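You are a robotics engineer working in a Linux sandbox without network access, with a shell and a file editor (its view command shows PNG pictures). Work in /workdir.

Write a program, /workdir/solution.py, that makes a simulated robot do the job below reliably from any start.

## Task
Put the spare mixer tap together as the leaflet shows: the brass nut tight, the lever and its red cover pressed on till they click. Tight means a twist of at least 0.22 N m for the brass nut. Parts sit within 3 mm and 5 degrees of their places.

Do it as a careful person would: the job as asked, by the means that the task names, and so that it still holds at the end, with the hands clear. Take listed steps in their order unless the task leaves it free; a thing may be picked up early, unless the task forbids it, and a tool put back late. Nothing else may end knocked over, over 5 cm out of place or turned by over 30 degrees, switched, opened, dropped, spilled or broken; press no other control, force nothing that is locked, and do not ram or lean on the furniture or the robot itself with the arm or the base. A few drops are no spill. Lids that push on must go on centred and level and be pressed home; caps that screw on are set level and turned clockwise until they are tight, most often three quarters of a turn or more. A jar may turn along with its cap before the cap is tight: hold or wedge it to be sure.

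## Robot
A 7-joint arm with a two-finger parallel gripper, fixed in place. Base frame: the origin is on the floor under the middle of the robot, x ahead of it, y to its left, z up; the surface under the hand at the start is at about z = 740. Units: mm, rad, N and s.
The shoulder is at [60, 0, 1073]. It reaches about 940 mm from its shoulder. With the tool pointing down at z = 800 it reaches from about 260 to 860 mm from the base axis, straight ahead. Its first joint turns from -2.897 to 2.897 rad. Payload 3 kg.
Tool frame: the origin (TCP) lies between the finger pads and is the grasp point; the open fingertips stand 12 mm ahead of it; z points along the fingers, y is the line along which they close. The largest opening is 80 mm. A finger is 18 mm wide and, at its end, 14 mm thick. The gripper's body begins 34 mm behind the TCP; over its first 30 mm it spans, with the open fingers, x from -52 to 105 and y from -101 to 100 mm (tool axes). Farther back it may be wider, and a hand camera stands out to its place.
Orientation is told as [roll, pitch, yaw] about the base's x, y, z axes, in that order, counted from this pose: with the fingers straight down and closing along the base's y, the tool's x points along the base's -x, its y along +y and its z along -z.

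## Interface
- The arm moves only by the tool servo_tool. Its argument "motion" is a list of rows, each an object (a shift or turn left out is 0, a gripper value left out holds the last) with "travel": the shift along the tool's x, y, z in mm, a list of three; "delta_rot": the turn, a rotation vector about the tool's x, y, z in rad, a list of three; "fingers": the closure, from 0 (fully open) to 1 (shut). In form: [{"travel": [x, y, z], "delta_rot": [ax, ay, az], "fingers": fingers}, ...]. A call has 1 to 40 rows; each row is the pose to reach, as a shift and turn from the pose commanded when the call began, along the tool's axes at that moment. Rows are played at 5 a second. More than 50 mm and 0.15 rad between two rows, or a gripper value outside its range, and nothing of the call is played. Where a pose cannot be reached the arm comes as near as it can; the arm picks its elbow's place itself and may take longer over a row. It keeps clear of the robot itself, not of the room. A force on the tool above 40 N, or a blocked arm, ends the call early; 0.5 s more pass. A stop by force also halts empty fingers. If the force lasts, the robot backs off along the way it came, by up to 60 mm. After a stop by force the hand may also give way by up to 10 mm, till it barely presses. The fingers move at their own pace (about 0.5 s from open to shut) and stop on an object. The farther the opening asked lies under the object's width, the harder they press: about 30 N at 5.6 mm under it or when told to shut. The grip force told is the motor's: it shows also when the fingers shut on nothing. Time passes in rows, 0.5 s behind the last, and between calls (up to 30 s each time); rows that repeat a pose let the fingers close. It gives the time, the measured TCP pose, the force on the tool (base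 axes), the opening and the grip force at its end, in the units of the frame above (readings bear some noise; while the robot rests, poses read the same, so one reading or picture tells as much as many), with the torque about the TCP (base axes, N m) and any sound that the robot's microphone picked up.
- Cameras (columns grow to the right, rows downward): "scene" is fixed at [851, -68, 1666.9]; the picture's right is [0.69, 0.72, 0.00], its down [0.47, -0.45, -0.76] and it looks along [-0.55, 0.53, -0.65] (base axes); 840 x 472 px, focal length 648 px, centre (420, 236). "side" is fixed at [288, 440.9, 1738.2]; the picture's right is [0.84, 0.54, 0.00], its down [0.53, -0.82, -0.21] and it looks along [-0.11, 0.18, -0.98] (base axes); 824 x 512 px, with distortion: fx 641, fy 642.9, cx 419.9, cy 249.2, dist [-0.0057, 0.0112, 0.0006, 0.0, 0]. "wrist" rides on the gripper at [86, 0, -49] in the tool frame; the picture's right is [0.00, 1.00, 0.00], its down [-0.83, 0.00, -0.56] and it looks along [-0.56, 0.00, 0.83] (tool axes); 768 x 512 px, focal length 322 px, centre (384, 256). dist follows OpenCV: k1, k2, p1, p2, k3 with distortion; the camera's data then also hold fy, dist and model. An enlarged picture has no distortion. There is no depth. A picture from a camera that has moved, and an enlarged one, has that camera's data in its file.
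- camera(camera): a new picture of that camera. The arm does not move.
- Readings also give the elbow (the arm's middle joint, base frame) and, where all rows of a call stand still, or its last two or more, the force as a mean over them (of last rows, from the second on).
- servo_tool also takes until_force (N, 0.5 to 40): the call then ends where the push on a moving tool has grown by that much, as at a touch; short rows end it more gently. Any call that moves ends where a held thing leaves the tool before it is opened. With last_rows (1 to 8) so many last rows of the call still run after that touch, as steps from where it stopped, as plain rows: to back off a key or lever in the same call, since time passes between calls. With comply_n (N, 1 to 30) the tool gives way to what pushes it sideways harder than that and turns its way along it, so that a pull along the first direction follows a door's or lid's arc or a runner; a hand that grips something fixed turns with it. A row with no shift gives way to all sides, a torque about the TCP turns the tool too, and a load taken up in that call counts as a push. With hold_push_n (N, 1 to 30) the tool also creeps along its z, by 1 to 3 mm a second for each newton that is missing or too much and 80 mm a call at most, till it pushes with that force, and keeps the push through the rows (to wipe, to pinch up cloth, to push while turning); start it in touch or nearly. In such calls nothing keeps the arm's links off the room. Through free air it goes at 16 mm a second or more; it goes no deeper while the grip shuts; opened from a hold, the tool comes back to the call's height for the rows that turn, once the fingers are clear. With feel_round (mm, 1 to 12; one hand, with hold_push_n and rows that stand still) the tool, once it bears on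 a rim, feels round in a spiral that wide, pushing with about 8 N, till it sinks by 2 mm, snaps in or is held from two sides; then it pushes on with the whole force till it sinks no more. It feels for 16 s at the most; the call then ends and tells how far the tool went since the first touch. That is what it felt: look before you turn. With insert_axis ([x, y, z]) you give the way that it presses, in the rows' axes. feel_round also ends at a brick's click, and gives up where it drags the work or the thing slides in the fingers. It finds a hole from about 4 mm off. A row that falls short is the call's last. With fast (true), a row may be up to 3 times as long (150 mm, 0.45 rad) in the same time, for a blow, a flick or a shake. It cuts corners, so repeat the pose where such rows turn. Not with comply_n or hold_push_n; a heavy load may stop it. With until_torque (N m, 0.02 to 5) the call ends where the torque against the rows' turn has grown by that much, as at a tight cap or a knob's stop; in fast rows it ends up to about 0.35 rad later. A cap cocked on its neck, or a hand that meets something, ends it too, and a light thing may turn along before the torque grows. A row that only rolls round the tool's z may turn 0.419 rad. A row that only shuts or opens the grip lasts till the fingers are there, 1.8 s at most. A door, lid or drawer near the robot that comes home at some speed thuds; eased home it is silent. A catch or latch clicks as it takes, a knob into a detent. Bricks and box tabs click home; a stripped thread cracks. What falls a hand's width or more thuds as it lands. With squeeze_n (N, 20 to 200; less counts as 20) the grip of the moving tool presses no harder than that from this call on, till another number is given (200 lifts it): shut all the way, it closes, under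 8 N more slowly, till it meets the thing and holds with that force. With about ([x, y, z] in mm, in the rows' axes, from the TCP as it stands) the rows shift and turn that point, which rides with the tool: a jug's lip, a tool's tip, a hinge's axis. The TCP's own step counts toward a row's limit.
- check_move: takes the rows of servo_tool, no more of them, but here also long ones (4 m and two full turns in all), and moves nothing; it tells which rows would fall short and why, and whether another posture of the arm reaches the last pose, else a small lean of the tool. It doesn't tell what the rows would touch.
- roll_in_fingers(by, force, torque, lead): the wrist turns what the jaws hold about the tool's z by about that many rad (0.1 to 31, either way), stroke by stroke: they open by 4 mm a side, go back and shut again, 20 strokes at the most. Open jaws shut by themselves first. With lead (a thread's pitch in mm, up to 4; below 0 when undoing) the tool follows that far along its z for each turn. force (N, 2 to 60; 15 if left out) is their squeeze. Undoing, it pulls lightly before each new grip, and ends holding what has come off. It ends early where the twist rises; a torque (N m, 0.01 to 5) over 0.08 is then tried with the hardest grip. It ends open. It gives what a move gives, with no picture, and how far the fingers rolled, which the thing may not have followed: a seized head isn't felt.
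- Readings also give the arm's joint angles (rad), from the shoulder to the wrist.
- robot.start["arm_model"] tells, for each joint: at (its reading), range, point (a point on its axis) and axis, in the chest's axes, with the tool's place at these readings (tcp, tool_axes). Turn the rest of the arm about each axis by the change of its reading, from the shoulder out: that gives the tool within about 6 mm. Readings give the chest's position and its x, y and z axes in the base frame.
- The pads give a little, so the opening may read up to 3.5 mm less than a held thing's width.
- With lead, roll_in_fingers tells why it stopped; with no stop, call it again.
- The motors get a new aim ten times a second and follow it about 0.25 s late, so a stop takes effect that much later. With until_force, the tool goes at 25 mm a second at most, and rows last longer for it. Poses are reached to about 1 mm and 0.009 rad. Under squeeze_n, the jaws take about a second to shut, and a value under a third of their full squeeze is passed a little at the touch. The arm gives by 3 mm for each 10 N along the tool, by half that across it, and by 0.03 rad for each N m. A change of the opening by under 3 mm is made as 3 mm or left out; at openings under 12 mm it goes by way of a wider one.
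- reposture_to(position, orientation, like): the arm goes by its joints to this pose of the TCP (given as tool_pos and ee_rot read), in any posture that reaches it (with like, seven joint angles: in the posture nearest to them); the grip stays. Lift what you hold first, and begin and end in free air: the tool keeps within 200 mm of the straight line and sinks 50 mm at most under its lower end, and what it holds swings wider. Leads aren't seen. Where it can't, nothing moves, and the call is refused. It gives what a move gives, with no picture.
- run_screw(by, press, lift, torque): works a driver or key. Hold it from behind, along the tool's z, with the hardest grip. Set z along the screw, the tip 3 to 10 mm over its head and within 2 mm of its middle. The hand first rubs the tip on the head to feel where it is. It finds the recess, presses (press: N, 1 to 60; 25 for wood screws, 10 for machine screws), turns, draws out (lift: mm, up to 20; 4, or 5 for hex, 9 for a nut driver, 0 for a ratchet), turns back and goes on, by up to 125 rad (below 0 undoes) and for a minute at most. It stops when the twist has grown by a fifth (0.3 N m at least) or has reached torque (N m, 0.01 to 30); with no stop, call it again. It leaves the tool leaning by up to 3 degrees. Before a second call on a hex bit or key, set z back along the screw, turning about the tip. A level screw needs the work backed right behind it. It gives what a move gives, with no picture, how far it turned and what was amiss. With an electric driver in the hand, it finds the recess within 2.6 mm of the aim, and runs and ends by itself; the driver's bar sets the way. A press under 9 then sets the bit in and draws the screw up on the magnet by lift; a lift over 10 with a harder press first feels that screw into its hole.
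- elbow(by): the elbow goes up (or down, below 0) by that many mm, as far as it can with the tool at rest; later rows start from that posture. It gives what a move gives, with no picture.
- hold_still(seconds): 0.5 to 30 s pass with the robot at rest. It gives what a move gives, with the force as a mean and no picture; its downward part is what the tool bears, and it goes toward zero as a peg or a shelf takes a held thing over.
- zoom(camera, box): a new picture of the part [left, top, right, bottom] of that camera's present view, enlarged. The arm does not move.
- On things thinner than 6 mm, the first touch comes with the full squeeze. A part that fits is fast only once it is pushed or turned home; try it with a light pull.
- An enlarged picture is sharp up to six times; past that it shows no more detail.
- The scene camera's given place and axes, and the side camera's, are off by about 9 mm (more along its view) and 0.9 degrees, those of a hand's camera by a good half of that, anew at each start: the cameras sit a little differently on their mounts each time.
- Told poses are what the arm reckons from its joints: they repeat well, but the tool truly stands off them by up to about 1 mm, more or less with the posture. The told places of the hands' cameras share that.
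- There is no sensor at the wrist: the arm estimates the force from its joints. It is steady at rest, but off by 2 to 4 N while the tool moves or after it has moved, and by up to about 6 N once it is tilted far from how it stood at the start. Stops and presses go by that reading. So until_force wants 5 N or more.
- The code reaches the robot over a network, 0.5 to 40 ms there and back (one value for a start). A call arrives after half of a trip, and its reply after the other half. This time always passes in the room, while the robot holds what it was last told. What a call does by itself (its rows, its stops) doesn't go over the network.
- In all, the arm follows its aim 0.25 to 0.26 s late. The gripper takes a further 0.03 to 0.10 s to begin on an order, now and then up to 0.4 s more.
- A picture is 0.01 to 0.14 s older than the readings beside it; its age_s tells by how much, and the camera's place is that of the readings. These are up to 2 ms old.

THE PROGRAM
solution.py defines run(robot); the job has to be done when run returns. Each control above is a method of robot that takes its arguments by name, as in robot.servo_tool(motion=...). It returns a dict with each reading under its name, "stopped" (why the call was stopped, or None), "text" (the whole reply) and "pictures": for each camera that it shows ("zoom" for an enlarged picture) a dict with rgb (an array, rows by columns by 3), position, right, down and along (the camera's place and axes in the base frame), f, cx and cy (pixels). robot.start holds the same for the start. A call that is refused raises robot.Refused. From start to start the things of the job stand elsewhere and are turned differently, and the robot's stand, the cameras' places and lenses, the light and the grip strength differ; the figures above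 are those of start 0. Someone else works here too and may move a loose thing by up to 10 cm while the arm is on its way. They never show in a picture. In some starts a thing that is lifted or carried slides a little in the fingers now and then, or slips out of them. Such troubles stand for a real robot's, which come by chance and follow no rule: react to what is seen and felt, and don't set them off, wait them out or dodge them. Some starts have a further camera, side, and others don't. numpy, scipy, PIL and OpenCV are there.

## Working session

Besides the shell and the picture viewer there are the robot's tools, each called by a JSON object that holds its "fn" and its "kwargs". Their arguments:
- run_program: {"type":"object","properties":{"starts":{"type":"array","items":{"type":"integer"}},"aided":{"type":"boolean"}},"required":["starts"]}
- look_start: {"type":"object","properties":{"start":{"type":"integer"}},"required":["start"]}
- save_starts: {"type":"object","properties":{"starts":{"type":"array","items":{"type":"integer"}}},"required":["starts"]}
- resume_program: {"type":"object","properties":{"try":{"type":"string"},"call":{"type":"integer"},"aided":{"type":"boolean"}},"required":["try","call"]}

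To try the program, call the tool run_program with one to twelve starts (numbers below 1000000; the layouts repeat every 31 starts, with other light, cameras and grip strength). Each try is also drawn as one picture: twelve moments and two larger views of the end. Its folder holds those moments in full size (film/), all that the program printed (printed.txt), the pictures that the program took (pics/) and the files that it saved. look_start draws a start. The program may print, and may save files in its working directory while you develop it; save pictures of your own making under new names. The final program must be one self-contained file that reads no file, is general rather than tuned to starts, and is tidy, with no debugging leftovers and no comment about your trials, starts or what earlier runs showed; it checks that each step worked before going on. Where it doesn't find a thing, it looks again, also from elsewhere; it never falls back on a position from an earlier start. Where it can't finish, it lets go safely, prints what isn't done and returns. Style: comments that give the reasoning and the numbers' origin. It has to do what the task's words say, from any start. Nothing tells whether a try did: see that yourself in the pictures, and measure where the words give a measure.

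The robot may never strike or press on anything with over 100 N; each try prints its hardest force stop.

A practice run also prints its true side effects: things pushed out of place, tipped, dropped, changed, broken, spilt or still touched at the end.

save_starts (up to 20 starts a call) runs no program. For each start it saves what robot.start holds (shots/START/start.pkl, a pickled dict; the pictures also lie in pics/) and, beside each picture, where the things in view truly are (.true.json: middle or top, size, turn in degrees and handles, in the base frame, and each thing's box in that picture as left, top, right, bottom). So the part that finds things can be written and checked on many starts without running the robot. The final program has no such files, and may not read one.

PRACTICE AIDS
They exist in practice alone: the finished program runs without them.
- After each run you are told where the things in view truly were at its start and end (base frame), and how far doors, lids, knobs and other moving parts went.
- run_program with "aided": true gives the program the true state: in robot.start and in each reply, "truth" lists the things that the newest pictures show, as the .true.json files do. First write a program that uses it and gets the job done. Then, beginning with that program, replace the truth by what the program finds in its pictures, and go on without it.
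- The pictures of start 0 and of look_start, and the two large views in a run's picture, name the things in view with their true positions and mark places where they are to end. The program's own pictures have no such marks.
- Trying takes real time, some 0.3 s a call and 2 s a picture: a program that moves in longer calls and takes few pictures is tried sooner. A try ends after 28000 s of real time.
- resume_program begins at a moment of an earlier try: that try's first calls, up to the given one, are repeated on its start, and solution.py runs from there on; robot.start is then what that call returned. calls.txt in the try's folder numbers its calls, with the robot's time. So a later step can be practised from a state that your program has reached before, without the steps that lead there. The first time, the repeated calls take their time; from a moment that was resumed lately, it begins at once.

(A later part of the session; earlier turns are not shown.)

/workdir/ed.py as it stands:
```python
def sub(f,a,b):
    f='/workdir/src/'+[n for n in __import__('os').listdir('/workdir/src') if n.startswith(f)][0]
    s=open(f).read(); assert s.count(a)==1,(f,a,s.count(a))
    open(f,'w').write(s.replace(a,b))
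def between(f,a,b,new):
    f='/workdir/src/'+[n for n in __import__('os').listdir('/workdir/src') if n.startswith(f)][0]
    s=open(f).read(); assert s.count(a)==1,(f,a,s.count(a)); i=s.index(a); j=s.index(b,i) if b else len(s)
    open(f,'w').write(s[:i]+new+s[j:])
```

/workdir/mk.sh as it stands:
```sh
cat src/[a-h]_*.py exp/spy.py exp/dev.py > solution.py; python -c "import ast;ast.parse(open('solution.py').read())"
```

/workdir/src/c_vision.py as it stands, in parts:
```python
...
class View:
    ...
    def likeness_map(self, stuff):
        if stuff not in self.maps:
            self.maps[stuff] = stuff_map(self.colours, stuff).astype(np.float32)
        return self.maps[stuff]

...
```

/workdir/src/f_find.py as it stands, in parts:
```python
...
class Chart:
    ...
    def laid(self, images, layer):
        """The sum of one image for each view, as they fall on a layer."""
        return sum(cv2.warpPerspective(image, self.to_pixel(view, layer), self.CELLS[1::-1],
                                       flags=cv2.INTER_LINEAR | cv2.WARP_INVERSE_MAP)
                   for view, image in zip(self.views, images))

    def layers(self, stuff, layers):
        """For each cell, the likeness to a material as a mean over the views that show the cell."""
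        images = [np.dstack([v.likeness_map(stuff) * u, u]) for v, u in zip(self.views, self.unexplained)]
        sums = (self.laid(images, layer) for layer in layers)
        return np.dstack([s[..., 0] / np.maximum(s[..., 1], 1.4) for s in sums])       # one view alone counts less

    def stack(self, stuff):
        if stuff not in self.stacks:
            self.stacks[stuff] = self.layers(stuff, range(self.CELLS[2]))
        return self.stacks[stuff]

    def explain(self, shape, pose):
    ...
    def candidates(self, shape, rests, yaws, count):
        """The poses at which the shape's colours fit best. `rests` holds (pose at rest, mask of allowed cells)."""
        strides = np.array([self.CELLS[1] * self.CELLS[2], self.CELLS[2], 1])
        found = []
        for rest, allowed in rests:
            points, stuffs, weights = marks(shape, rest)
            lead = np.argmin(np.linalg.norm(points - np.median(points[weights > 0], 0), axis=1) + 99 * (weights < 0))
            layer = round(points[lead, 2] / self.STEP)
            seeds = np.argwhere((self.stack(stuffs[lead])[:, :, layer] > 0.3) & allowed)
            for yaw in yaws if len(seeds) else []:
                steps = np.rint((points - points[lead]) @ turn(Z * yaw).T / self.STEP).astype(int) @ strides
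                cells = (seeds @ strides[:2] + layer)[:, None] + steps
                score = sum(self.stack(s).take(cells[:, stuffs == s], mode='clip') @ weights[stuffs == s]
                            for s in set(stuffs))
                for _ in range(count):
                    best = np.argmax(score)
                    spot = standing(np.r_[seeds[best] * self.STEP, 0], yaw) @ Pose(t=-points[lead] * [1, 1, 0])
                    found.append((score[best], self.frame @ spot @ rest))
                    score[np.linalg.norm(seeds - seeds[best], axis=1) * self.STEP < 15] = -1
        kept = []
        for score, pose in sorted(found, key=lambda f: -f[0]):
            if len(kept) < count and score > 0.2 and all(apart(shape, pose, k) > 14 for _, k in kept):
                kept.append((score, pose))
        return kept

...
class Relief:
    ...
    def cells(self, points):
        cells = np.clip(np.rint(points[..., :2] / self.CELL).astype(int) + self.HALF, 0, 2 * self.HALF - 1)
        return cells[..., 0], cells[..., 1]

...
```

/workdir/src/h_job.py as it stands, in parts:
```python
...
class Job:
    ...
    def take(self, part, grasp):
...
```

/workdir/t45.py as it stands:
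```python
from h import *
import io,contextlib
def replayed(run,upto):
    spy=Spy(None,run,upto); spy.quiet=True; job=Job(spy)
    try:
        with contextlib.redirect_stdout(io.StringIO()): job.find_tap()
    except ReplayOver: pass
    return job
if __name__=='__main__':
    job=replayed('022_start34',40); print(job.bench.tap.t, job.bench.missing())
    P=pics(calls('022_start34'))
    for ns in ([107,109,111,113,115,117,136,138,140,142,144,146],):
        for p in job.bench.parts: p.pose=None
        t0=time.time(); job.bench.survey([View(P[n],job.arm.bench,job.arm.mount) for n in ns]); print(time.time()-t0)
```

```bash
cd /workdir && cat src/g_plan.py
```

```text
# ---------------------------------------------------------------------------------------------- planning

HOVER = 60.0        # the hand takes its last look from this far back along its axis
TURNS = np.array(sorted(range(-8, 8), key=abs)) * np.pi / 8       # all round, the smallest first
# The gripper's body within the span that the task gives: a slim housing, the cameras across it, and the wrist.
HOUSING = (Block((-33, -101, -130), (33, 101, -34), 'white'), Block((-52, -21, -105), (105, 21, -34), 'black'))
HAND = np.vstack([b.skin(10)[0] for b in HOUSING] + [rod((0, 0, -260), (0, 0, -105), 90, 'white').skin(16)[0]])
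# The forearm's end round the wrist joint, with x along the arm. It is 116 thick and bulges out to the left.
FOREARM = np.vstack([rod((x, -65, z), (x, 135, z), 58, 'white').skin(16)[0] for x, z in ((0, 0), (-70, 20))])

# `tool` is the tool's pose in the part's frame; `opening` is how far the fingers stand open before they shut.
Grasp = namedtuple('Grasp', 'tool width opening')


@functools.lru_cache(None)
def finger_points(opening):
    return np.vstack([block.skin(4)[0] for block in finger_blocks(opening)])


def hand_points(tool):
    wrist, out, _ = wrist_of(tool)
    return np.vstack([tool(HAND), standing(wrist, heading(out))(FOREARM)])


def hand_clears(relief, tool, grasp, margin):
    """Whether the hand can come to the tool pose along its axis and shut there, with a margin to the sides."""
    least = 0.2 + 2 * min(angle_between(tool.axis, -Z), 0.4)        # a leaning hand comes down less exactly
    if relief.gap(tool(finger_points(grasp.width)), 2) < least:
        return False
    for back in (0, 12, 30, HOVER):
        pose = tool.shifted(-back * tool.axis)
        if relief.gap(pose(finger_points(grasp.opening)), 1 + margin // 3) < least:
            return False
        if relief.gap(hand_points(pose), margin) < 3:
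            return False
    return True


def in_reach(tool):
    return reachable(tool) and reachable(tool.shifted(-HOVER * tool.axis))


def fits_hand(shape, grasp):
    """Whether the part itself leaves room for fingers and body."""
    fingers = finger_points(grasp.width + 6)
    if any(shape.holds(grasp.tool(fingers + shift)).any() for shift in (Z * 0.5, Z * -8, X * 1.5, X * -1.5)):
        return False
    return min(block.distance(grasp.tool.inv()(shape.points)).min() for block in HOUSING) > 3


def usable(part, ranked, relief, least):
    """Of (cost, grasp) pairs, those that the arm can do, the cheapest first.

    Little room adds to the cost, and so does a likeness to a grasp that has failed.
    """
    queue = [(cost, k, False) for k, (cost, _) in enumerate(ranked)]
    heapq.heapify(queue)
    while queue:
        cost, k, checked = heapq.heappop(queue)
        grasp = ranked[k][1]
        tool = part.pose @ grasp.tool
        if checked:
            yield grasp
        elif hand_clears(relief, tool, grasp, least) and in_reach(tool) and fits_hand(part.shape, grasp):
            cost += sum(more for margin, more in ((8, 1.0), (18, 0.3)) if not hand_clears(relief, tool, grasp, margin))
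            cost += 1.5 * sum(np.linalg.norm(f.t - tool.t) < 25 and np.linalg.norm(turn_of(f.R @ tool.R.T)) < 0.5
                              for f in part.failed)
            heapq.heappush(queue, (cost, k, True))


def openings(hold):
    """(cost, opening): 8 mm of play for each finger, or 4 where room is short."""
    return (0, hold.width + 16), (0.35, hold.width + 8)


def at_tap(part, grasp, tap, height):
    """The tool pose that has the part upright over the tap, with its bottom at a height."""
    if part.round:
        R = fingers_down(bearing(tap.t)) @ grasp.tool.R.T
        return Pose(turn_onto(R[:, 2], Z) @ R, tap.t + Z * height) @ grasp.tool
    return tap.shifted(Z * height) @ grasp.tool


def mounting_grasps(part, relief, tap):
    """Grasps from straight above the part, with which it can go on the tap."""
    if part.pose.tilt > 0.55:
        return
    hold, ranked = part.recipe.holds[0], []
    for yaw, (rank, height), (extra, opening) in itertools.product(
            np.arange(-24, 24) * np.pi / 24, enumerate(part.recipe.heights), openings(hold)):
        R = fingers_down(yaw)
        grasp = Grasp(Pose(R, Z * height + hold.offset * R[:, 1]), hold.width, opening)
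        cost = extra + 0.4 * rank + 0.06 * abs(swing_of(part.pose @ grasp.tool))
        if not part.round:
            # The fingers close across the pipe or handle, and that had best point away from the camera.
            cost += 2.5 * abs(np.sin(yaw)) + 0.25 * (np.cos(yaw) > 0)
            if abs(np.sin(yaw)) > 0.8 or not reachable(at_tap(part, grasp, tap, part.recipe.over)):
                continue
        ranked.append((cost, grasp))
    yield from usable(part, ranked, relief, 8)


def any_grasps(part):
    """(cost, grasp) for all grasps across one of the part's holds, with the tool leaning by up to 0.92 rad."""
    ranked = []
    for rank, hold in enumerate(part.recipe.holds):
        frame = turn_onto(Z, hold.axis)
        for yaw, pitch in itertools.product(np.arange(-24, 24) * np.pi / 24, repeat=2):
            R = frame @ fingers_down(yaw) @ turn(Y * pitch)
            lean = np.arccos(np.clip(-part.pose.R[2] @ R[:, 2], -1, 1))
            if lean > 0.92 or not any(reachable(part.pose @ Pose(R, hold.middle + end * hold.axis))
                                      for end in (-hold.half, hold.half + 8)):
                continue
            # A pad spans 9 to each side and from -7 to 12 along the finger. A slanting axis runs out at its corner.
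            # One across the fingers lies deeper, unless the thing is so thin that they would meet the bench.
            way = hold.axis @ R
            through = np.array([np.clip(12 * way[0] * np.sign(way[2]), -5, 5) * (abs(way[2]) > 0.3),
                                -hold.offset, 9 - (4 if hold.width > 19 else 1.5) * way[0] ** 2])
            line = np.arange(-20, 20.1, 0.5)
            on_pad = line[(abs(through + np.outer(line, way) - (0, through[1], 2.5)) < (8.5, 1, 9)).all(1)]
            for along in np.arange(-hold.half - 4, hold.half + 4, 1 + hold.half // 15):
                touch = 0.5 * (abs(along + on_pad) < hold.half).sum()
                if touch >= min(7, 0.9 * hold.half):
                    place = hold.middle + along * hold.axis - R @ through
                    cost = lean + 0.2 * rank + 0.05 * max(0, 14 - touch) + 0.004 * abs(along - 4)
                    ranked += [(cost + extra, Grasp(Pose(R, place), hold.width, opening))
                               for extra, opening in openings(hold)]
    return ranked


def free_spots(relief, near, tap):
    """Bare places on the bench within easy reach, the roomiest and nearest first."""
    spots = np.array([SHOULDER * [1, 1, 0] + level(bearing(tap.t) + angle) * radius + Z * TABLE
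                      for angle in np.arange(-0.8, 0.6, 0.05) for radius in range(340, 660, 20)])
    spots = spots[(relief.room(spots) > 55) & (tap.inv()(spots)[:, 1] > Chart.CORNER[1])]
    cost = 0.15 * np.linalg.norm(spots - near, axis=1) - np.minimum(relief.room(spots), 130)
    chosen = []
    for spot in spots[np.argsort(cost)]:
        if all(np.linalg.norm(spot - c) > 55 for c in chosen):
            chosen.append(spot)
    return chosen[:14]


def set_upon(part, grasp, R, spot):
    """The pose with these axes that has the part's middle over a spot, as low as part, fingers and hand allow."""
    lowest = min((points @ R[2]).min() - gap for points, gap in (
        (part.shape.points, 0), (grasp.tool(finger_points(grasp.opening)), 1.1), (grasp.tool(HAND), 7)))
    return Pose(R, spot - R @ part.shape.middle * [1, 1, 0] - Z * lowest)


def places(part, grasp, R, spots, turns, relief):
    """Poses in which the held part can be set down: R is turned by a spot's bearing and by one of `turns`."""
    for spot, yaw in itertools.product(spots, turns):
        pose = set_upon(part, grasp, turn(Z * (bearing(spot) + yaw)) @ R, spot)
        tool = pose @ grasp.tool
        if relief.room(pose(part.shape.points)).min() > 28 and hand_clears(relief, tool, grasp, 18) and in_reach(tool):
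            yield pose


def plan_move(part, relief, later, tap, detour=True):
    """A move that gets a part nearer to being fit for mounting, as (grasp, pose to set it down in), or None.

    `later` is the relief as it will be when the part is needed. So near the bench the hand can tilt a part by
    some 1.4 rad, so one that lies upside down is first laid on its side. A part that can't be turned over where
    it lies takes a detour: it is carried into the open and laid so that the hand can lean in the arm's plane.
    """
    ranked, spots = any_grasps(part), free_spots(later, part.pose.t, tap)
    top, tipped = part.top(part.pose), part.tipped(part.pose)
    trial = copy.copy(part)

    def options(axes, fall, most):
        """Usable grasps, each with the part's axes(grasp) when it is let go at most `fall` over the bench."""
        def gentle(grasp):
            return set_upon(part, grasp, axes(grasp), np.zeros(3))(part.shape.points)[:, 2].min() < fall

        steep = [(cost + 0.02 * np.ptp(part.shape.points[::9] @ axes(g)[2]), g)
                 for cost, g in ranked if axes(g)[2] @ g.tool.axis < -0.45]
        return [(g, axes(g)) for g in itertools.islice(filter(gentle, usable(part, steep, relief, 3)), most)]

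    def ways(axes, fall):
        return ((grasp, pose) for grasp, R in options(axes, fall, 16)
                for pose in places(part, grasp, R, spots, TURNS - bearing(part.pose.t), later))

    # Let go at a tilt of over 1.8, a low part falls back. So the turn counts for more than a small drop.
    for fall, angle in itertools.product((12, 22, 32), (1.6, 1.48)) if tipped > 2.1 else []:
        for way in ways(lambda g: turn(unit(np.cross(Z, part.pose.R @ g.tool.axis)) * angle) @ part.pose.R, fall):
            return way
    # Set down short of upright, but well short of toppling, a part falls the rest of the way by itself.
    for short in np.arange(0, min(tipped, 0.7 * part.topples) + 0.001, 0.15) if tipped <= 2.1 else []:
        R = turn(unit(np.cross(top, Z)) * (tipped - short)) @ part.pose.R
        for grasp, pose in ways(lambda g: R, 3.5 + 6 * short):
            trial.pose = part.settled(pose)
            if next(mounting_grasps(trial, later, tap), None):
                return grasp, pose
    if not detour or tipped < 0.5:
        return None
    lying = options(lambda g: part.pose.R, 3.5, 30)
    outward = np.array([0, 0.2, -0.2]) - heading(top if tipped <= 2.1 else part.pose.R[:, 1])
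    for spot in [s for s in spots if np.linalg.norm(s[:2]) < 590][:6]:
        laid = ((g, pose) for g, R in lying for pose in places(part, g, R, [spot], outward, later))
        for grasp, trial.pose in itertools.islice(laid, 1):
            if plan_move(trial, later, later, tap, detour=False):
                return grasp, trial.pose
    return None


def plan_step(bench, step):
    """What to do next toward a step of the leaflet, as (part, grasp, pose to set it down in or None to mount it)."""
    tap = bench.tap
    stack = [(SHAPES[name], tap.shifted(Z * seat)) for name, seat in zip(LEAFLET, SEATS)]
    pipe = cKDTree(tap(SHAPES['spout'].points)[:, :2])
    loose = [p for p in bench.parts if not p.fitted and p.pose is not None]
    loose.sort(key=lambda p: pipe.query(p.pose.t[:2])[0])       # of the two slip rings, the one under the pipe first
    part = next(p for p in loose if p.name == LEAFLET[step])

    def later(thing, without=()):
        """The obstacles once the tap is built up to this thing."""
        return bench.relief([thing, *without], stack[:LEAFLET.index(thing.name, step)])

    def move(thing, without=()):
        return plan_move(thing, bench.relief([thing, *without]), later(thing), tap)

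    def shift(thing, waiting):
        """Moves the thing or else, first, what keeps the hand from it."""
        plan = move(thing)
        if plan:
            return (thing, *plan)
        near = [(cKDTree(p.pose(p.shape.points)).query(thing.pose.t)[0], k) for k, p in enumerate(loose)]
        near = [loose[k] for distance, k in sorted(near) if distance < 160 and loose[k] not in waiting + [thing]]
        if not near or not move(thing, near):
            raise Stuck(f'the hand finds no way to take the {thing.name}')
        return shift(next((p for p in near if move(thing, [p])), near[0]), waiting + [thing])

    others = [p for p in loose if p is not part]
    for other in others:
        # On their way down the rings sweep 30 round the post, and above a height of 60 the fingers sweep 65.
        points = tap.inv()(other.pose(other.shape.points))
        if (np.linalg.norm(points[:, :2], axis=1) < np.where(points[:, 2] > 60, 70, 36)).any():
            return shift(other, [])
    grasp = next(mounting_grasps(part, bench.relief([part]), tap), None)
    if grasp is None:
        return shift(part, [])
    # What the growing tap would keep the hand from goes aside while the spout isn't on yet.
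    for other in others if part.name == 'spout' else []:
        gone = [p for p in loose if LEAFLET.index(p.name, step) < LEAFLET.index(other.name, step)]
        plan = not next(mounting_grasps(other, later(other, gone), tap), None) and move(other)
        if plan:
            return (other, *plan)
    return part, grasp, None
```

```bash
cd /workdir && sed -n 1,290p src/h_job.py
```

```text
# ----------------------------------------------------------------------------------------------- the job

TOUCH = 6.0         # the force reading is off by up to 4 N while the arm moves
# Where the hand camera stands for a survey: bearing from the tap's, distance from the shoulder and, to see the
# bench's near edge, a swing to the side.
SURVEYS = (((0.49, 520), (0.35, 350), (0, 350), (0, 560), (-0.35, 350), (-0.49, 520)),
           ((0.62, 380), (0.25, 600), (0.4, 270, -1.5), (0, 270), (-0.4, 270, 1.5), (-0.25, 600), (-0.66, 380)))
DROPPED = 3         # the first three rings fall the last of their way; the spout drives them home
CLICKING = ('lever', 'red cover')
FASTENED = ('brass nut',) + CLICKING
# Spout and lever swivel on the tap: where the fingers can pinch their far ends, and how far askew they may stay.
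# These angles move their middles by 1.5 mm, half of what the task allows.
SWIVELS = {'spout': ((-160, 0, 84), 0.02), 'lever': ((-84, 0, 36), 0.04)}


class Job:
    def __init__(self, robot):
        self.robot, self.arm = robot, Arm(robot)
        self.bench = None
        self.step = 0
        self.part = self.grasp = self.held = None       # what the hand carries; `held` is its pose in the tool frame
        self.unseen = []        # the parts that the last search didn't find
        self.pending = None     # the step's part once it has left the hand, and whether it was mounted or lost

    @property
    def seat(self):
        """Where the present step's part belongs."""
        return self.bench.tap.shifted(Z * SEATS[self.step])

    # Looking

    def overlook(self, towards, radius, swing=0.0):
        """Stands the hand 340 over the bench, which is above everything on it. The camera is 86 before the TCP."""
        outward = level(min(towards, LEFTMOST - 0.15))
        self.travel(hand_pose(SHOULDER * X + outward * (radius + 86) + Z * (TABLE + 340), swing), 80)

    def survey_pictures(self, towards, stands):
        pictures = []
        for angle, *stand in stands[::1 if wrap(bearing(self.arm.tool.t) - towards) > 0 else -1]:
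            self.overlook(towards + angle, *stand)
            pictures.append(self.arm.picture((106, 0, 661, 370)))       # the box leaves out the fingers
        return pictures

    def examine(self, part, guess):
        """Tells from two sides how a part lies that may have fallen."""
        middle, views = guess(part.shape.middle), []
        radius = np.clip(np.linalg.norm((middle - SHOULDER)[:2]) - 170, 270, 600)
        for side in (-130, 130):
            self.overlook(bearing(middle) + side / radius, radius, -np.sign(side) * (radius == 270))
            views.append(self.arm.look_at(guess(part.shape.points), 25))
        self.bench.tell_way_up(part, guess, views)

    def find_tap(self):
        """Finds the tap's body, the hand camera's true place and then the parts."""
        arm, scene = self.arm, self.robot.start['pictures']['scene']
        arm.leave_mast()
        guesses = post_candidates([View(scene, bench_colour([scene]))], (0, 0), 900)[:2]
        for towards in [bearing(g) for g in guesses] + [bearing(arm.tool.t) + angle for angle in (-0.6, 0.6)]:
            pictures = self.survey_pictures(towards, SURVEYS[0])
            arm.bench = bench_colour(pictures)
            views = [View(p, arm.bench, MOUNT) for p in pictures]
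            for post in post_candidates(views, SHOULDER + level(towards) * 600, 350)[:2]:
                if self.measure_tap(post):
                    return self.take_stock(pictures)
        raise Trouble("the tap's body wasn't found")

    def measure_tap(self, post):
        arm = self.arm
        for swings, opening in (((-1.6, 0, 1.6), 56), ((2.6, 0.8, -1.0), 40)):
            views = []
            for swing in swings:
                self.travel(hand_pose(post + Z * 175, swing), 80)
                views.append(arm.look_at(post + np.vstack([ring(12) * 60, ring(12) * 22 + Z * POST_TOP]), 8))
            arm.grip(opening)
            fingers = arm.look((160, 310, 608, 512))
            mount, tap, quality = calibrate(views, fingers, standing(post, plate_yaw(views, post)))
            print('TAP', tap.t, tap.yaw, quality, (MOUNT.inv() @ mount).t)  #DBG
            if quality > 0.55:      # a true match finds 0.7 of the edges or more, a false one about 0.35
                arm.mount, self.bench = mount, Bench(tap)
                return True
        return False

    def search(self):
        """Surveys the bench afresh; if a part doesn't show, from a second set of places too."""
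        pictures = []
        for part in self.bench.parts:
            part.lost |= part.pose is None
        for stands in SURVEYS:
            pictures += self.survey_pictures(bearing(self.bench.tap.t), stands)
            self.take_stock(pictures)
            self.unseen = self.bench.missing()
            if not self.unseen:
                return

    def take_stock(self, pictures):
        for part in self.bench.survey([View(p, self.arm.bench, self.arm.mount) for p in pictures]):
            if part.lost and part.pose is not None and not self.bench.on_tap(part):
                guess, part.pose = part.pose, None
                self.examine(part, guess)

    def look_again(self, part):
        """Measures a part from close by, just before it is taken."""
        view = self.arm.look_at(part.pose(part.shape.points), 15)
        tipped = part.pose.tilt > 0.06 or part.name == 'spout' or self.bench.on_tap(part)
        spread = [3, 3, 1.5, 0.05, 0.04, 0.04] if tipped else [4, 4, 0.4, 0, 0, 0.06 * (not part.round)]
        others = self.bench.things([part])
        pose, edges = fit([view], part.shape, part.pose, spread, turn(Z * part.pose.yaw), 10, others)
        colours = colour_match([view], part.shape, pose, others)
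        print('AGAIN', part.name, pose.t, pose.t - part.pose.t, turn_of(pose.R @ part.pose.R.T), round(edges, 2), colours)  #DBG
        if not plain_match(edges, colours):
            part.pose = None
            raise Trouble(f"the {part.name} isn't where it was")
        moved, part.pose = apart(part.shape, pose, part.pose), pose
        self.bench.rest(part)
        if moved > 7:
            raise Trouble(f'the {part.name} lies {moved:.0f} mm from where it was')

    def look_in_hand(self):
        """Measures how the part sits in the fingers. It can slide along the pads and turn between them."""
        arm, part = self.arm, self.part
        guess = arm.tool @ self.held
        view = arm.look_at(guess(part.shape.points[part.shape.points[:, 0] > -90]), 12)
        sag = 0.06 if part.recipe.holds[0].offset else 0.008
        for spread, reach in (([1.5, 0.3, 1.2, sag, 0.05, 0.02], 6), ([5, 0.6, 5, 2 * sag, 0.2, 0.08], 15)):
            pose, edges = fit([view], part.shape, guess, spread, arm.tool.R, reach)
            print('HELD', part.name, (pose.t - guess.t) @ arm.tool.R, turn_of(pose.R @ guess.R.T) @ arm.tool.R * 57.3, round(edges, 2))  #DBG
            if edges > 0.55:
                self.held = arm.tool.inv() @ pose
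                return
        raise Trouble(f"the {part.name} doesn't show in the fingers as it should")

    def look_on_tap(self, part, from_here):
        """Looks for the step's part on the tap and notes its pose, or None. True if it sits in its seat."""
        arm, tap, seat, others = self.arm, self.bench.tap, self.seat, self.bench.things([part])
        highest = max(part.recipe.entry, SEATS[self.step])
        both = np.vstack([pose(part.shape.points) for pose in (seat, tap.shifted(Z * (highest + 3)))])

        def match(views, guess, spread, reach):
            pose, edges = fit(views, part.shape, guess, spread + [0.06 * (not part.round)], tap.R, reach, others)
            colours = colour_match(views, part.shape, pose, others)
            print('SEAT', part.name, len(views), pose.t - seat.t, turn_of(pose.R @ seat.R.T) * 57.3, round(edges, 2), colours)  #DBG
            sunk = pose.t[2] < seat.t[2] - 2.2        # then the edges are those of the part below
            return (edges if plain_match(edges, colours) and not sunk else 0), pose

        def seated(views, guesses, spread, reach):
            quality, pose = max((match(views, guess, spread, reach) for guess in guesses), key=lambda m: m[0])
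            part.pose = pose if quality else None
            turned = 0 if part.round else abs(wrap(pose.yaw - seat.yaw))        # up to 0.15 it can be lined up
            return quality > 0 and pose.tilt < 0.07 and turned < 0.15 and np.linalg.norm(pose.t - seat.t) < 2.2

        home = [seat], [0.5, 0.5, 1.0, 0.015, 0.015], 4 if part.round else 8
        if from_here and seated([arm.look_at(seat(part.shape.points), 12)], *home):
            return True
        views = []
        for swing in (-0.9, 0.9):
            self.travel(hand_pose(tap.t + Z * (highest + 88), swing), 80)
            views.append(arm.look_at(both, 12))
        if seated(views, *home):
            return True
        on_the_way = [tap.shifted(Z * height) for height in np.arange(highest, SEATS[self.step], -7)]
        return part.pose is None and seated(views, on_the_way, [2.5, 2.5, 3.5, 0.12, 0.12], 10)

    # Moving

    def holding(self):
        """The pads give by up to 3.5 mm."""
        squeezing = self.arm.reply['gripper_force'] > 10
        return squeezing and max(2.0, self.grasp.width - 5) < self.arm.opening < self.grasp.width + 4

    def check_hold(self):
        if self.part is not None and not self.holding():
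            raise Trouble(f'the {self.part.name} slipped in the fingers')

    def safe_height(self, goal):
        """The lowest height at which hand and load pass over everything on the way to a pose."""
        start = self.arm.tool
        if self.bench is None:
            return max(start.t[2], goal.t[2])
        points, lowest = np.vstack([finger_points(opening)[::3] for opening in (20, 80)]), TABLE
        if self.part is not None:
            points = np.vstack([points, self.held(self.part.shape.points[::3])])
        elif np.linalg.norm((goal.t - start.t)[:2]) > 30:
            lowest = TABLE + 130        # over any loose thing, also one that was moved unseen
        relief = self.bench.relief([self.part] if self.part else [])
        flat = [p.at_height(0) for p in (start, goal)]
        return max(lowest, *(14 - relief.gap(np.vstack([p(points), hand_points(p)]), 14)
                             for p in flat[:1] + poses_between(*flat, 20, 0.12)))

    def cross(self, goal, opening):
        """Goes up, across and down to a pose in free air. True if the arm gets there."""
        arm, safe, corners = self.arm, self.safe_height(goal), []
        for end in (arm.tool, goal):
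            # Far out the arm doesn't reach the height of the way's other end. Then the way slants.
            heights = np.arange(max(arm.tool.t[2], goal.t[2]), safe, -10)
            height = next((h for h in heights if reachable(end.at_height(h))), safe)
            corners += [end.at_height(height)] * int(height > end.t[2] + 1)
        arm.go(*corners, goal, stride=42 if self.part is None else 30, opening=opening)
        self.check_hold()
        if arm.stopped:
            raise Trouble('the hand met something on its way')
        there = np.linalg.norm(goal.t - arm.tool.t) < 8 and np.linalg.norm(turn_of(goal.R @ arm.tool.R.T)) < 0.04
        arm.raise_elbow(always=not there)
        return there

    def travel(self, goal, opening=None):
        """A joint may come to its end on the way. Then the arm tries again, at last by way of an easy posture."""
        if self.cross(goal, opening) or self.cross(goal, opening):
            return
        self.cross(hand_pose(SHOULDER * X + level(bearing(goal.t)) * 520 + Z * (TABLE + 200), swing_of(goal)), opening)
        if not self.cross(goal, opening):
            raise Trouble("the arm doesn't get to where it has to")

    def approach(self, goal, stride=5.0, force=TOUCH):
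        """Goes straight to a pose, slowly, till it is there or touches. Gives the way that is left."""
        self.arm.go(goal, stride=stride, spin=0.05, until_force=force)
        self.check_hold()
        return float(np.linalg.norm(goal.t - self.arm.tool.t))

    def take(self, part, grasp):
        arm = self.arm
        part.failed.append(part.pose @ grasp.tool)
        self.travel(part.failed[-1] @ Pose(t=Z * -HOVER), grasp.opening)
        self.look_again(part)
        tool = part.pose @ grasp.tool
        arm.go(tool @ Pose(t=Z * -45), stride=8)
        self.grasp, amiss = grasp, 'met something on their way to'
        if self.approach(tool @ Pose(t=Z * -3)) < 3:
            arm.settle(tool, 0.6, until_force=TOUCH)
            for _ in range(2):
                if arm.stopped or arm.force[2] > 4:     # fingertips that rest on something would scrape as they shut
                    arm.shift(Z * 1.5)
                arm.grip(0, squeeze_n=60)       # under a limit the jaws shut slowly
                if not arm.stopped:
                    break
            amiss = None if self.holding() else "didn't get hold of"
        if amiss:
            self.let_go()
            part.pose = part.pose if self.bench.on_tap(part) else None
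            raise Trouble(f'the fingers {amiss} the {part.name}')
        self.part, self.held, part.failed = part, grasp.tool.inv(), []
        self.held.t[[0, 2]] = arm.tool.inv()(part.pose.t)[[0, 2]]       # the fingers centre it only along their line
        arm.shift(Z * 16, stride=5, until_force=20)
        self.check_hold()
        if arm.stopped:
            self.let_go(part.pose)
            raise Trouble(f"the {part.name} doesn't come free")

    def let_go(self, pose=None):
        """Opens the fingers and draws the hand back along its axis; `pose` is where a held part is left."""
        arm = self.arm
        arm.grip(max(self.grasp.opening, arm.opening + 6 * (self.part is not None)))
        if self.part is not None:
            self.part.pose, self.part = pose, None
        arm.go(arm.tool @ Pose(t=Z * -HOVER), stride=15)

    def set_down(self, pose):
        part = self.part
        self.travel((pose @ self.held.inv()).shifted(Z * 25))
        self.approach((pose @ self.held.inv()).shifted(Z * -3), stride=3)
        pose = self.arm.tool @ self.held
        # Unless it stands, or is the spout laid on its side, it may roll or topple and has to be looked for again.
        lies_still = part.name == 'spout' and abs(pose.tilt - np.pi / 2) < 0.25
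        self.let_go(part.settled(pose) if part.tipped(pose) < 0.35 else pose if lies_still else None)

    def put_aside(self):
        """Empties the hand after some trouble. What is still between the fingers is set down on a bare place."""
        arm, part = self.arm, self.part
        if part is None:
            return
        if arm.opening > 2:
            relief = self.bench.relief([part])
            self.grasp = Grasp(self.held.inv(), arm.opening, min(80, arm.opening + 16))
            spots = free_spots(relief, arm.tool.t, self.bench.tap)
            place = next(places(part, self.grasp, arm.tool.R @ self.held.R, spots, TURNS - bearing(arm.tool.t), relief),
                         None)
            try:
                if place is not None:
                    return self.set_down(place)
            except Trouble:
                pass
            if arm.opening > 2:
                arm.go(arm.tool.at_height(TABLE + 10), stride=5, until_force=TOUCH)
        if part.name == LEAFLET[self.step] and np.linalg.norm((arm.tool.t - self.bench.tap.t)[:2]) < 90:
            self.pending = part, False
        self.let_go()

    # Mounting
```

```bash
cd /workdir && sed -n 291,530p src/h_job.py; cat exp/spy.py exp/dev.py
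```

```text
    def tool_for(self, height):
        """The tool pose that has the held part upright over the post, its bottom at this height."""
        pose = self.bench.tap.shifted(Z * height)
        if self.part.round:
            R = self.arm.tool.R @ self.held.R
            pose = Pose(turn_onto(R[:, 2], Z) @ R, pose.t)
        return pose @ self.held.inv()

    def height_of_part(self):
        return (self.arm.tool @ self.held).t[2] - self.bench.tap.t[2]

    def lower_on(self):
        """Lowers the held part on to the tap till it is home or as far as the hand can follow it."""
        arm, part, recipe = self.arm, self.part, self.part.recipe
        self.travel(at_tap(part, self.grasp, self.bench.tap, recipe.over + 14))
        end, arm.clicked = max(recipe.release, SEATS[self.step] - 3), False
        for attempt in range(4):
            self.look_in_hand()
            if angle_between(self.held.axis, -Z) > 0.25:
                raise Trouble(f'the {part.name} has turned in the fingers')
            arm.settle(self.tool_for(recipe.over + 5), 1.0)
            if recipe.entry < recipe.over:
                self.approach(self.tool_for(recipe.entry + 4))
            if self.height_of_part() < recipe.entry + 8:
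                arm.settle(self.tool_for(recipe.entry + 3))
                self.approach(self.tool_for(max(end, recipe.entry - 7)), stride=1.5)
            if attempt > 1 and self.height_of_part() > recipe.entry - 2.5:
                arm.play([arm.tool] * 2, hold_push_n=8, feel_round=2.5)
                self.check_hold()
            print('ENTRY', part.name, self.height_of_part(), arm.force)  #DBG
            if self.height_of_part() < recipe.entry - (0.5 if part.name == 'base seal' else 2.5):
                # A part that rubs, or that meets a ring which hangs on the post, needs a firmer push.
                for force in (TOUCH, 15):
                    if self.height_of_part() > max(end, SEATS[self.step]) + (0 if force == TOUCH else 5.5) + 1:
                        self.approach(self.tool_for(end), stride=4 if force == TOUCH else 2, force=force)
                print('DOWN', part.name, self.height_of_part(), arm.force)  #DBG
                return
            arm.go(self.tool_for(recipe.over + 10), stride=4)
        raise Trouble(f"the {part.name} doesn't go on")

    def push_down(self, ring_pose):
        """Frees a ring that has cocked on the post: the fingers straddle the post and press the ring's high side."""
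        post = self.bench.tap.t
        swing = wrap(2 * (heading(ring_pose.axis) + np.pi / 2 - bearing(post))) / 2
        above = hand_pose(post + Z * (POST_TOP + 20), swing)
        self.travel(above.shifted(Z * 15), 46)
        self.arm.settle(above, 0.6)
        self.approach(above.shifted(Z * -50), stride=3, force=10)       # till the hand's face is 4 over the post
        self.arm.go(above.shifted(Z * 40), stride=10)

    def centre_on_nut(self, height):
        """Opens the fingers, turns them back and stands the hand true over the post."""
        arm = self.arm
        arm.grip(self.grasp.opening)
        arm.unwind()
        arm.raise_elbow()
        arm.settle(hand_pose(self.bench.tap.t + Z * (height + self.part.recipe.heights[0]), swing_of(arm.tool)), 0.6)

    def twist_nut(self):
        """One stroke with the hardest grip. Gives the twist that the nut held against it, in N m.

        Joint friction scatters the readings by 0.07 N m, so many are taken, the first with open fingers for a zero.
        The pads slip in jerks, and the nut keeps the twist of their peaks: hence the upper quartile.
        """
        arm = self.arm
        self.centre_on_nut(SEATS[self.step])
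        zero = np.mean(arm.wind(8))
        arm.grip(0, squeeze_n=200)
        torques = arm.wind(20)
        twist = np.percentile(torques, 75) - zero
        arm.grip(self.grasp.opening)
        print('TWIST', twist, zero, torques)  #DBG
        return twist

    def tighten(self):
        """Screws the nut down its three turns of 1.5 pitch, and proves the twist with some room over 0.22 N m."""
        arm, rolled, stiff = self.arm, 0.0, False
        if np.linalg.norm(self.held.t[:2]) > 1.2:
            self.centre_on_nut(self.height_of_part())
        while rolled < 30 and not stiff:
            if rolled:
                self.centre_on_nut(SEATS[self.step] + max(0, 18 - rolled) * 1.5 / (2 * np.pi))
            arm.note(self.robot.roll_in_fingers(by=max(4, 18 - rolled), force=20, torque=0.3, lead=1.5))
            rolled += max(1, arm.reply['fingers rolled'])
            stiff = 'twist' in str(arm.stopped)
            if stiff and rolled < 10:       # it sits askew on the thread
                arm.note(self.robot.roll_in_fingers(by=-rolled - 3, force=20, lead=-1.5))
                self.centre_on_nut(self.height_of_part())
                self.let_go(arm.tool @ self.held)
                raise Trouble('the brass nut jams on its thread')
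        # A weak grip slips at little over 0.3 N m; then the roll's stop at that twist stands as the proof.
        if not any(self.twist_nut() > 0.28 for _ in range(4)) and not stiff:
            self.let_go(self.seat)
            raise Stuck("the brass nut doesn't get tight")

    def line_up(self, part):
        """Pinches a spout or lever that stands askew into line. True if it had to."""
        arm, (end, slack) = self.arm, SWIVELS[part.name]
        askew = part.pose is None or abs(wrap(part.pose.yaw - self.seat.yaw)) > slack
        part.pose = self.seat
        if askew:
            tool = self.seat @ Pose(fingers_down(np.pi), end)
            self.travel(tool.shifted(Z * HOVER), 80)
            if self.approach(tool) < 3:
                arm.grip(0, squeeze_n=20)
            pinched = 14 < arm.opening < 23         # the pipe is 19.6 wide, the handle 17.8
            arm.grip(50 if pinched else 80)
            arm.shift(Z * HOVER, stride=15)
            print('PINCH', part.name, pinched)  #DBG
            if not pinched:
                raise Trouble(f"the {part.name} doesn't come into line")
        return askew

    def press_top(self, part):
        """Presses on a part with the shut fingertips, a little harder than the 30 N that a push fit may take."""
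        arm, tap = self.arm, self.bench.tap
        top = part.shape.points[part.shape.points[:, 0] > -10, 2].max() + SEATS[self.step]
        over = hand_pose(tap.t + Z * (top + 12))
        self.travel(over.shifted(Z * 20), 0)
        arm.settle(over.shifted(Z * 8), 0.6)
        arm.go(over.shifted(Z * -22), stride=1.2, until_force=33)       # the arm gives 1 mm for about 2 N
        arm.go(over.shifted(Z * HOVER), stride=10)

    def mount(self):
        arm, part = self.arm, self.part
        self.lower_on()
        if part.name == 'brass nut':
            self.tighten()
        for force in (15, 21, 28) if part.name in CLICKING else ():
            if not arm.clicked:
                arm.shift(Z * -18, stride=1, until_force=force)
        self.let_go(self.seat)
        self.pending = part, True

    # The steps

    def next_move(self):
        """The part to take, its grasp, and the pose to set it down in or None to mount it."""
        bench, name = self.bench, LEAFLET[self.step]
        for part in bench.parts:
            if bench.on_tap(part) and not part.fitted:
                grasp = next(mounting_grasps(part, bench.relief([part]), bench.tap), None)
                if grasp is None:
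                    raise Stuck(f"the {part.name} hangs on the tap where the fingers can't take it")
                return part, grasp, None
        if bench.missing() == self.unseen and name not in self.unseen:
            try:
                return plan_step(bench, self.step)
            except Stuck:
                pass                # things may have been moved since they were seen
        self.search()
        if name in self.unseen:
            raise Stuck(f"the {name} wasn't found")
        return plan_step(bench, self.step)

    def clicked_home(self, part):
        """Sees to it that lever or cover has clicked. A weak grip can't push that hard, and a pinch may undo it."""
        if part.name == 'lever':
            self.look_on_tap(part, False)
        if part.name == 'lever' and self.line_up(part) or not self.arm.clicked:
            self.press_top(part)
        if not self.arm.clicked:
            self.look_on_tap(part, False)       # so that it is taken afresh from where it is
        return self.arm.clicked

    def in_place(self, part, mounted):
        """Whether the step's part is in place, now that the hand has let it go on the tap or has lost it there."""
        if mounted and part.name in FASTENED:
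            return part.name not in CLICKING or self.clicked_home(part)       # the nut's twist has told
        seated = self.look_on_tap(part, mounted)
        shown = part.pose
        if mounted != (shown is not None):
            # It was only felt going on, or it is only seen there. It counts as on if it lies nowhere else.
            part.pose = None
            self.search()
            if part.pose is not None:
                return False
            self.unseen.remove(part.name)
            part.pose, seated = shown, seated or mounted
        if not seated and self.step < DROPPED and self.bench.on_tap(part) and 72 < part.pose.t[2] - TABLE < POST_TOP:
            self.push_down(part.pose)
            seated = self.look_on_tap(part, True)
            if part.pose is None:
                return True
        if seated and part.name == 'spout':
            self.line_up(part)
        if seated:
            return part.name not in FASTENED
        # A ring that hangs out of the fingers' reach is driven home by the spout.
        return self.step < DROPPED and part.pose is not None and part.pose.t[2] < TABLE + 76

    def do_step(self):
        """Works at the present step till its part is in place."""
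        troubles = 0
        for _ in range(18):
            try:
                self.put_aside()
                done = self.pending and self.in_place(*self.pending)
                pending, self.pending = self.pending, None
                if done:
                    pending[0].fitted, pending[0].pose = True, self.seat
                    return
                part, grasp, place = self.next_move()
                print('=====', self.step, part.name, 'mount' if place is None else place.t, grasp.tool.t, grasp.opening)  #DBG
                self.take(part, grasp)
                if place is None:
                    self.mount()
                else:
                    self.set_down(place)
            except Trouble as trouble:
                print('TROUBLE', trouble)  #DBG
                troubles += 1
                if troubles == 8:
                    raise
        raise Stuck(f"the {LEAFLET[self.step]} doesn't come to sit in its place")

    def stand_clear(self):
        """Leaves the hand empty, open and well over the bench."""
        try:
            self.put_aside()
            self.arm.shift(Z * max(0.0, TABLE + 340 - self.arm.tool.t[2]), stride=20)
        except (Trouble, self.robot.Refused) as trouble:
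            print(f"The hand isn't clear: {trouble}.")


def run(robot):
    job = Job(robot)
    try:
        job.find_tap()
        for job.step in range(len(LEAFLET)):
            job.do_step()
        print('The tap is put together.')
    except (Trouble, Stuck, robot.Refused) as trouble:
        print(f'Stopped: {trouble}. Not done: {", ".join(LEAFLET[job.step:])}.')
    job.stand_clear()


import pickle, time, glob, copy
np.set_printoptions(suppress=True, precision=2, linewidth=200)
def _pack(r):
    r = dict(r); r['pictures'] = {k: dict(p, rgb=cv2.imencode('.png', p['rgb'], [cv2.IMWRITE_PNG_COMPRESSION, 1])[1]) for k, p in r.get('pictures', {}).items()}; return r
def _unpack(r):
    r = dict(r); r['pictures'] = {k: dict(p, rgb=cv2.imdecode(p['rgb'], 1)) for k, p in r['pictures'].items()}; return r
class ReplayOver(BaseException): pass
class Spy:
    """Logs calls; can replay the first `upto` calls of an earlier log."""
    def __init__(s, robot, replay=None, upto=0):
        s.r = robot; s.n = 0; s.quiet = False; s.upto = upto; s.Refused = robot.Refused if robot else KeyError
        s.old = pickle.load(open(glob.glob(f'/workdir/runs/{replay}*/log.pkl')[0], 'rb')) if replay else None
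        s.start = _unpack(s.old[0][2]) if replay else robot.start
        s.log = [('start', {}, _pack(s.start))]; s.last = s.start
    def __getattr__(s, name):
        def call(**k):
            s.n += 1
            if s.n <= s.upto and s.n < len(s.old):
                if s.old[s.n][0] != name: print('REPLAY MISMATCH', s.n, name, s.old[s.n][0]); raise ReplayOver()
                s.log.append(s.old[s.n]); r = _unpack(s.old[s.n][2])
            else:
                if s.r is None: raise ReplayOver()
                try: r = getattr(s.r, name)(**k)
                except s.Refused as e:
                    s.n -= 1; print('REFUSED', name, e); raise
                s.log.append((name, k, _pack(r)))
            s.last = r
            if s.quiet: return r
            if name in ('camera', 'zoom'): print(f'  [{s.n}] pic')
            elif name != 'check_move':
                known = ('clock','tool_pos','ee_rot','wrist_','gripper_','joint','elbow','chest')
                extra = ' | '.join(l for l in r['text'].split('\n') if not l.startswith(known + ('stops so far', 'mean force'))).replace("the force on the tool changed by as much as was asked; the commanded pose now lies on the row's line, as far along as the tool got", 'FORCE')
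                o = ','.join(f'{a}={b}' for a, b in k.items() if a != 'motion')
                print(f"  [{s.n}] t{r['clock']} {len(k['motion']) if 'motion' in k else name} {o} {r['tool_pos']} {r['ee_rot']} F{r['wrist_force']} T{r['wrist_torque']} w{r['gripper_width']}/{r['gripper_force']} {extra}".replace(', ', ' '))
            else: print(f'  [{s.n}]', name, r['text'])
            return r
        return call
    def save(s): pickle.dump(s.log, open('log.pkl', 'wb'))
TN = {'screw cover': 'red cover', 'swivel spout': 'spout', 'spare tap lever': 'lever', 'tap cartridge': 'cartridge'}

_run = run
REPLAY = (None, 0)
def run(robot):
    spy = Spy(robot, *REPLAY); t0 = time.time()
    try: _run(spy)
    except Exception:
        import traceback; print(traceback.format_exc())
    finally:
        spy.save(); print('real', time.time() - t0); print('=' * 2500)
```

```bash
cd /workdir && export OMP_NUM_THREADS=1 && cp -r src bak/src_g && cat t58.py t46.py && python - <<'E'
import sys; sys.path.insert(0,'/workdir')
from ed import *
sub('f','''    def layers(self, stuff, layers):
        """For each cell, the likeness to a material as a mean over the views that show the cell."""
        images = [np.dstack([v.likeness_map(stuff) * u, u]) for v, u in zip(self.views, self.unexplained)]
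        sums = (self.laid(images, layer) for layer in layers)
        return np.dstack([s[..., 0] / np.maximum(s[..., 1], 1.4) for s in sums])       # one view alone counts less

    def stack(self, stuff):
        if stuff not in self.stacks:
            self.stacks[stuff] = self.layers(stuff, range(self.CELLS[2]))
        return self.stacks[stuff]
''','''    def layers(self, stuff):
        """Layer by layer, each cell's likeness to a material as a mean over the views that show the cell."""
        images = [np.dstack([v.likeness_map(stuff) * u, u]) for v, u in zip(self.views, self.unexplained)]
        for layer in range(self.CELLS[2]):
            sums = self.laid(images, layer)
            yield sums[..., 0] / np.maximum(sums[..., 1], 1.4)      # one view alone counts less

    def on_floor(self, stuff):
        return next(self.layers(stuff))

    def stack(self, stuff):
        """All layers, in whole per cent to save memory."""
        if stuff not in self.stacks:
            self.stacks[stuff] = np.dstack([np.rint(100 * layer).astype(np.uint8) for layer in self.layers(stuff)])
        return self.stacks[stuff]
''')
sub('f','''[:, :, layer] > 0.3) & allowed)''','''[:, :, layer] > 30) & allowed)''')
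sub('f','''                cells = (seeds @ strides[:2] + layer)[:, None] + steps
                score = sum(self.stack(s).take(cells[:, stuffs == s], mode='clip') @ weights[stuffs == s]
                            for s in set(stuffs))
''','''                cells = seeds @ strides[:2] + layer
                score = sum(self.stack(stuff).take(cells + step, mode='clip') * (weight / 100)
                            for stuff, step, weight in zip(stuffs, steps, weights))
''')
E
grep -n "chart.layers" src/*.py
```

```text
from t45 import *
import resource,tracemalloc
spy=Spy(None,sys.argv[1],22); spy.old=spy.old[:24]; spy.quiet=True; job=Job(spy)
tracemalloc.start(); t0=time.time()
ts=job.take_stock
def f(p):
    print('before survey',tracemalloc.get_traced_memory()[1]/1e6,time.time()-t0); tracemalloc.reset_peak(); ts(p); print('survey',tracemalloc.get_traced_memory()[1]/1e6,time.time()-t0)
job.take_stock=f
job.find_tap(); print(resource.getrusage(0).ru_maxrss/1e3)
from h import *
import io,contextlib
for s,d in dataset().items():
    B=Bench(d['tap']); t0=time.time()
    with contextlib.redirect_stdout(io.StringIO()): B.survey(d['views'])
    o=pickle.load(open(f'/tmp/bench{s}.pkl','rb'))
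    print(s,B.missing(),len(B.fixed),len(o['fixed']),[round(float(np.linalg.norm((p.pose.t-q[1])[:2])),0) for p,q in zip(B.parts,o['parts']) if p.pose is not None],round(time.time()-t0),flush=True)
src/f_find.py:200:        wood = chart.layers('bench', [0]) + chart.layers('dark', [0])
src/f_find.py:204:        grey, unseen = chart.layers('chrome', [0])[..., 0] > 0.4, chart.laid(chart.unexplained, 0) < 0.5
src/f_find.py:221:        strange = cv2.morphologyEx((chart.layers('bench', [0]) < 0.25).astype(np.uint8), cv2.MORPH_OPEN, np.ones((4, 4)))
src/f_find.py:229:        grey = chart.layers('chrome', [0])[..., 0] > 0.4
src/f_find.py:232:        shown, bare = (np.cumsum(c[:, ::-1], 1)[:, ::-1] for c in (seen, chart.layers('bench', [0])[..., 0] > 0.5))
```

```bash
cd /workdir && export OMP_NUM_THREADS=1 && sed -i -E "s/chart\.layers\('([a-z]+)', \[0\]\)\[\.\.\., 0\]/chart.on_floor('\1')/g; s/chart\.layers\('([a-z]+)', \[0\]\)/chart.on_floor('\1')/g" src/f_find.py && grep -n "on_floor" src/f_find.py && cat h.py | head -60 && sh mk.sh && ls /tmp/bench*.pkl | wc -l && (python t58.py 027_start94 2>&1 | tail -4) 
```

```text
63:    def on_floor(self, stuff):
200:        wood = chart.on_floor('bench') + chart.on_floor('dark')
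204:        grey, unseen = chart.on_floor('chrome') > 0.4, chart.laid(chart.unexplained, 0) < 0.5
221:        strange = cv2.morphologyEx((chart.on_floor('bench') < 0.25).astype(np.uint8), cv2.MORPH_OPEN, np.ones((4, 4)))
229:        grey = chart.on_floor('chrome') > 0.4
232:        shown, bare = (np.cumsum(c[:, ::-1], 1)[:, ::-1] for c in (seen, chart.on_floor('bench') > 0.5))
import pickle,time,glob,json,sys,os
from mont import mont
for _f in sorted(glob.glob('/workdir/src/[a-k]_*.py')): exec(compile(open(_f).read(),_f,'exec'))
np.set_printoptions(suppress=True,precision=2,linewidth=200)
def load(run): return pickle.load(open(glob.glob(f'/workdir/runs/{run}'.rstrip('/')+('' if run.endswith('/') else '*')+'/log.pkl')[0],'rb'))
def dots(im,uv,col=(0,255,0),r=12):
    for p in uv:
        if np.all(abs(p)<5000): cv2.circle(im,(int(round(p[0]*16)),int(round(p[1]*16))),r,col,-1,cv2.LINE_AA,4)
def overlay(view,items,im=None,gain=1):
    im=np.clip(view.rgb.astype(float)*gain,0,255).astype(np.uint8) if im is None else im
    for k,(shape,pose) in enumerate(items):
        c=gather(view,shape,pose,1.5,[it for j,it in enumerate(items) if j!=k])
        if len(c.points):
            m=c.matched(.45); uv=view.project(c.points); dots(im,uv[m>.4],(0,255,0)); dots(im,uv[m<=.4],(255,0,0))
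    return im
def mount_from_dev(he):
    he=np.array(he,float); return MOUNT@Pose(turn(he[3:]).T,he[:3])
TN={'screw cover':'red cover','swivel spout':'spout','spare tap lever':'lever','tap cartridge':'cartridge'}
exec(open('/workdir/exp/spy.py').read())
def calls(run): return pickle.load(open(glob.glob(f'/workdir/runs/{run}'.rstrip('/')+('' if run.endswith('/') else '*')+'/log.pkl')[0],'rb'))
def pics(C): 
    out={}; w=80
    for n,(name,k,r) in enumerate(C):
        w=r.get('gripper_width',w)
        if 'tool_pos' in r: T=Pose(Rotation.from_euler('xyz', r['ee_rot']).as_matrix() @ fingers_down(0),r['tool_pos'])
        if name in('zoom','camera'): out[n]=dict(list(_unpack(r)['pictures'].values())[0],w=w,tool=T,truth=r.get('truth'))
    return out
def camera_of(p): return Pose(Rotation.from_matrix(np.c_[p['right'],p['down'],p['along']]).as_matrix(),p['position'])
def dataset():
    D=pickle.load(open('/workdir/data.pkl','rb')); cal=pickle.load(open('/workdir/cal.pkl','rb'))
    for s,d in D.items():
        R,t,p,y,b=cal[s]; d['mount']=Pose(R,t); d['tap']=standing(p,y); d['bench']=b
        for pic in d['survey']+d['post']: pic['tool']=camera_of(pic)@MOUNT.inv()
        d['views']=[View(pic,b,d['mount']) for pic in d['survey']]; d['pviews']=[View(pic,b,d['mount']) for pic in d['post']]
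    del D[5]
    return D
15
  File "/workdir/t58.py", line 3, in <module>
    spy=Spy(None,sys.argv[1],22); spy.old=spy.old[:24]; spy.quiet=True; job=Job(spy)
  File "<string>", line 14, in __init__
IndexError: list index out of range
```

```bash
cd /workdir && export OMP_NUM_THREADS=1 && ls runs | tail -14; (python t46.py > /tmp/t46.txt 2>&1 &) ; python t58.py $(ls runs | grep 027 | head -1) 2>&1 | tail -4; sleep 200; cat /tmp/t46.txt
```

```text
025_start97
026_start97
027_start103
027_start104
027_start105
027_start106
027_start107
027_start108
027_start124
027_start125
027_start126
027_start127
027_start93
027_start99
    self.note(self.robot.elbow(by=400))
              ~~~~~~~~~~~~~~~~^^^^^^^^
  File "<string>", line 21, in call
h.ReplayOver
0 [] 5 5 [0.0, 0.0, 0.0, 0.0, 0.0, 0.0, 0.0, 0.0, 4.0, 0.0] 20
1 [] 5 5 [0.0, 0.0, 0.0, 0.0, 0.0, 0.0, 0.0, 0.0, 0.0, 0.0] 20
2 [] 5 5 [0.0, 0.0, 0.0, 0.0, 0.0, 0.0, 0.0, 0.0, 0.0, 0.0] 14
3 [] 5 5 [2.0, 0.0, 0.0, 0.0, 0.0, 0.0, 0.0, 0.0, 0.0, 0.0] 15
4 [] 5 5 [0.0, 0.0, 0.0, 0.0, 0.0, 0.0, 0.0, 0.0, 0.0, 0.0] 16
6 [] 5 5 [0.0, 0.0, 0.0, 0.0, 0.0, 0.0, 0.0, 0.0, 0.0, 0.0] 17
7 [] 5 5 [0.0, 0.0, 0.0, 0.0, 0.0, 0.0, 0.0, 0.0, 0.0, 0.0] 17
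8 [] 5 5 [0.0, 0.0, 0.0, 0.0, 0.0, 0.0, 0.0, 0.0, 0.0, 0.0] 17
9 [] 5 5 [0.0, 0.0, 0.0, 0.0, 0.0, 0.0, 0.0, 0.0, 0.0, 1.0] 15
10 [] 5 5 [0.0, 0.0, 0.0, 0.0, 0.0, 1.0, 0.0, 0.0, 0.0, 0.0] 16
11 [] 5 5 [0.0, 0.0, 0.0, 0.0, 0.0, 0.0, 0.0, 0.0, 0.0, 0.0] 11
12 [] 5 5 [0.0, 0.0, 0.0, 0.0, 0.0, 0.0, 0.0, 0.0, 0.0, 0.0] 11
```

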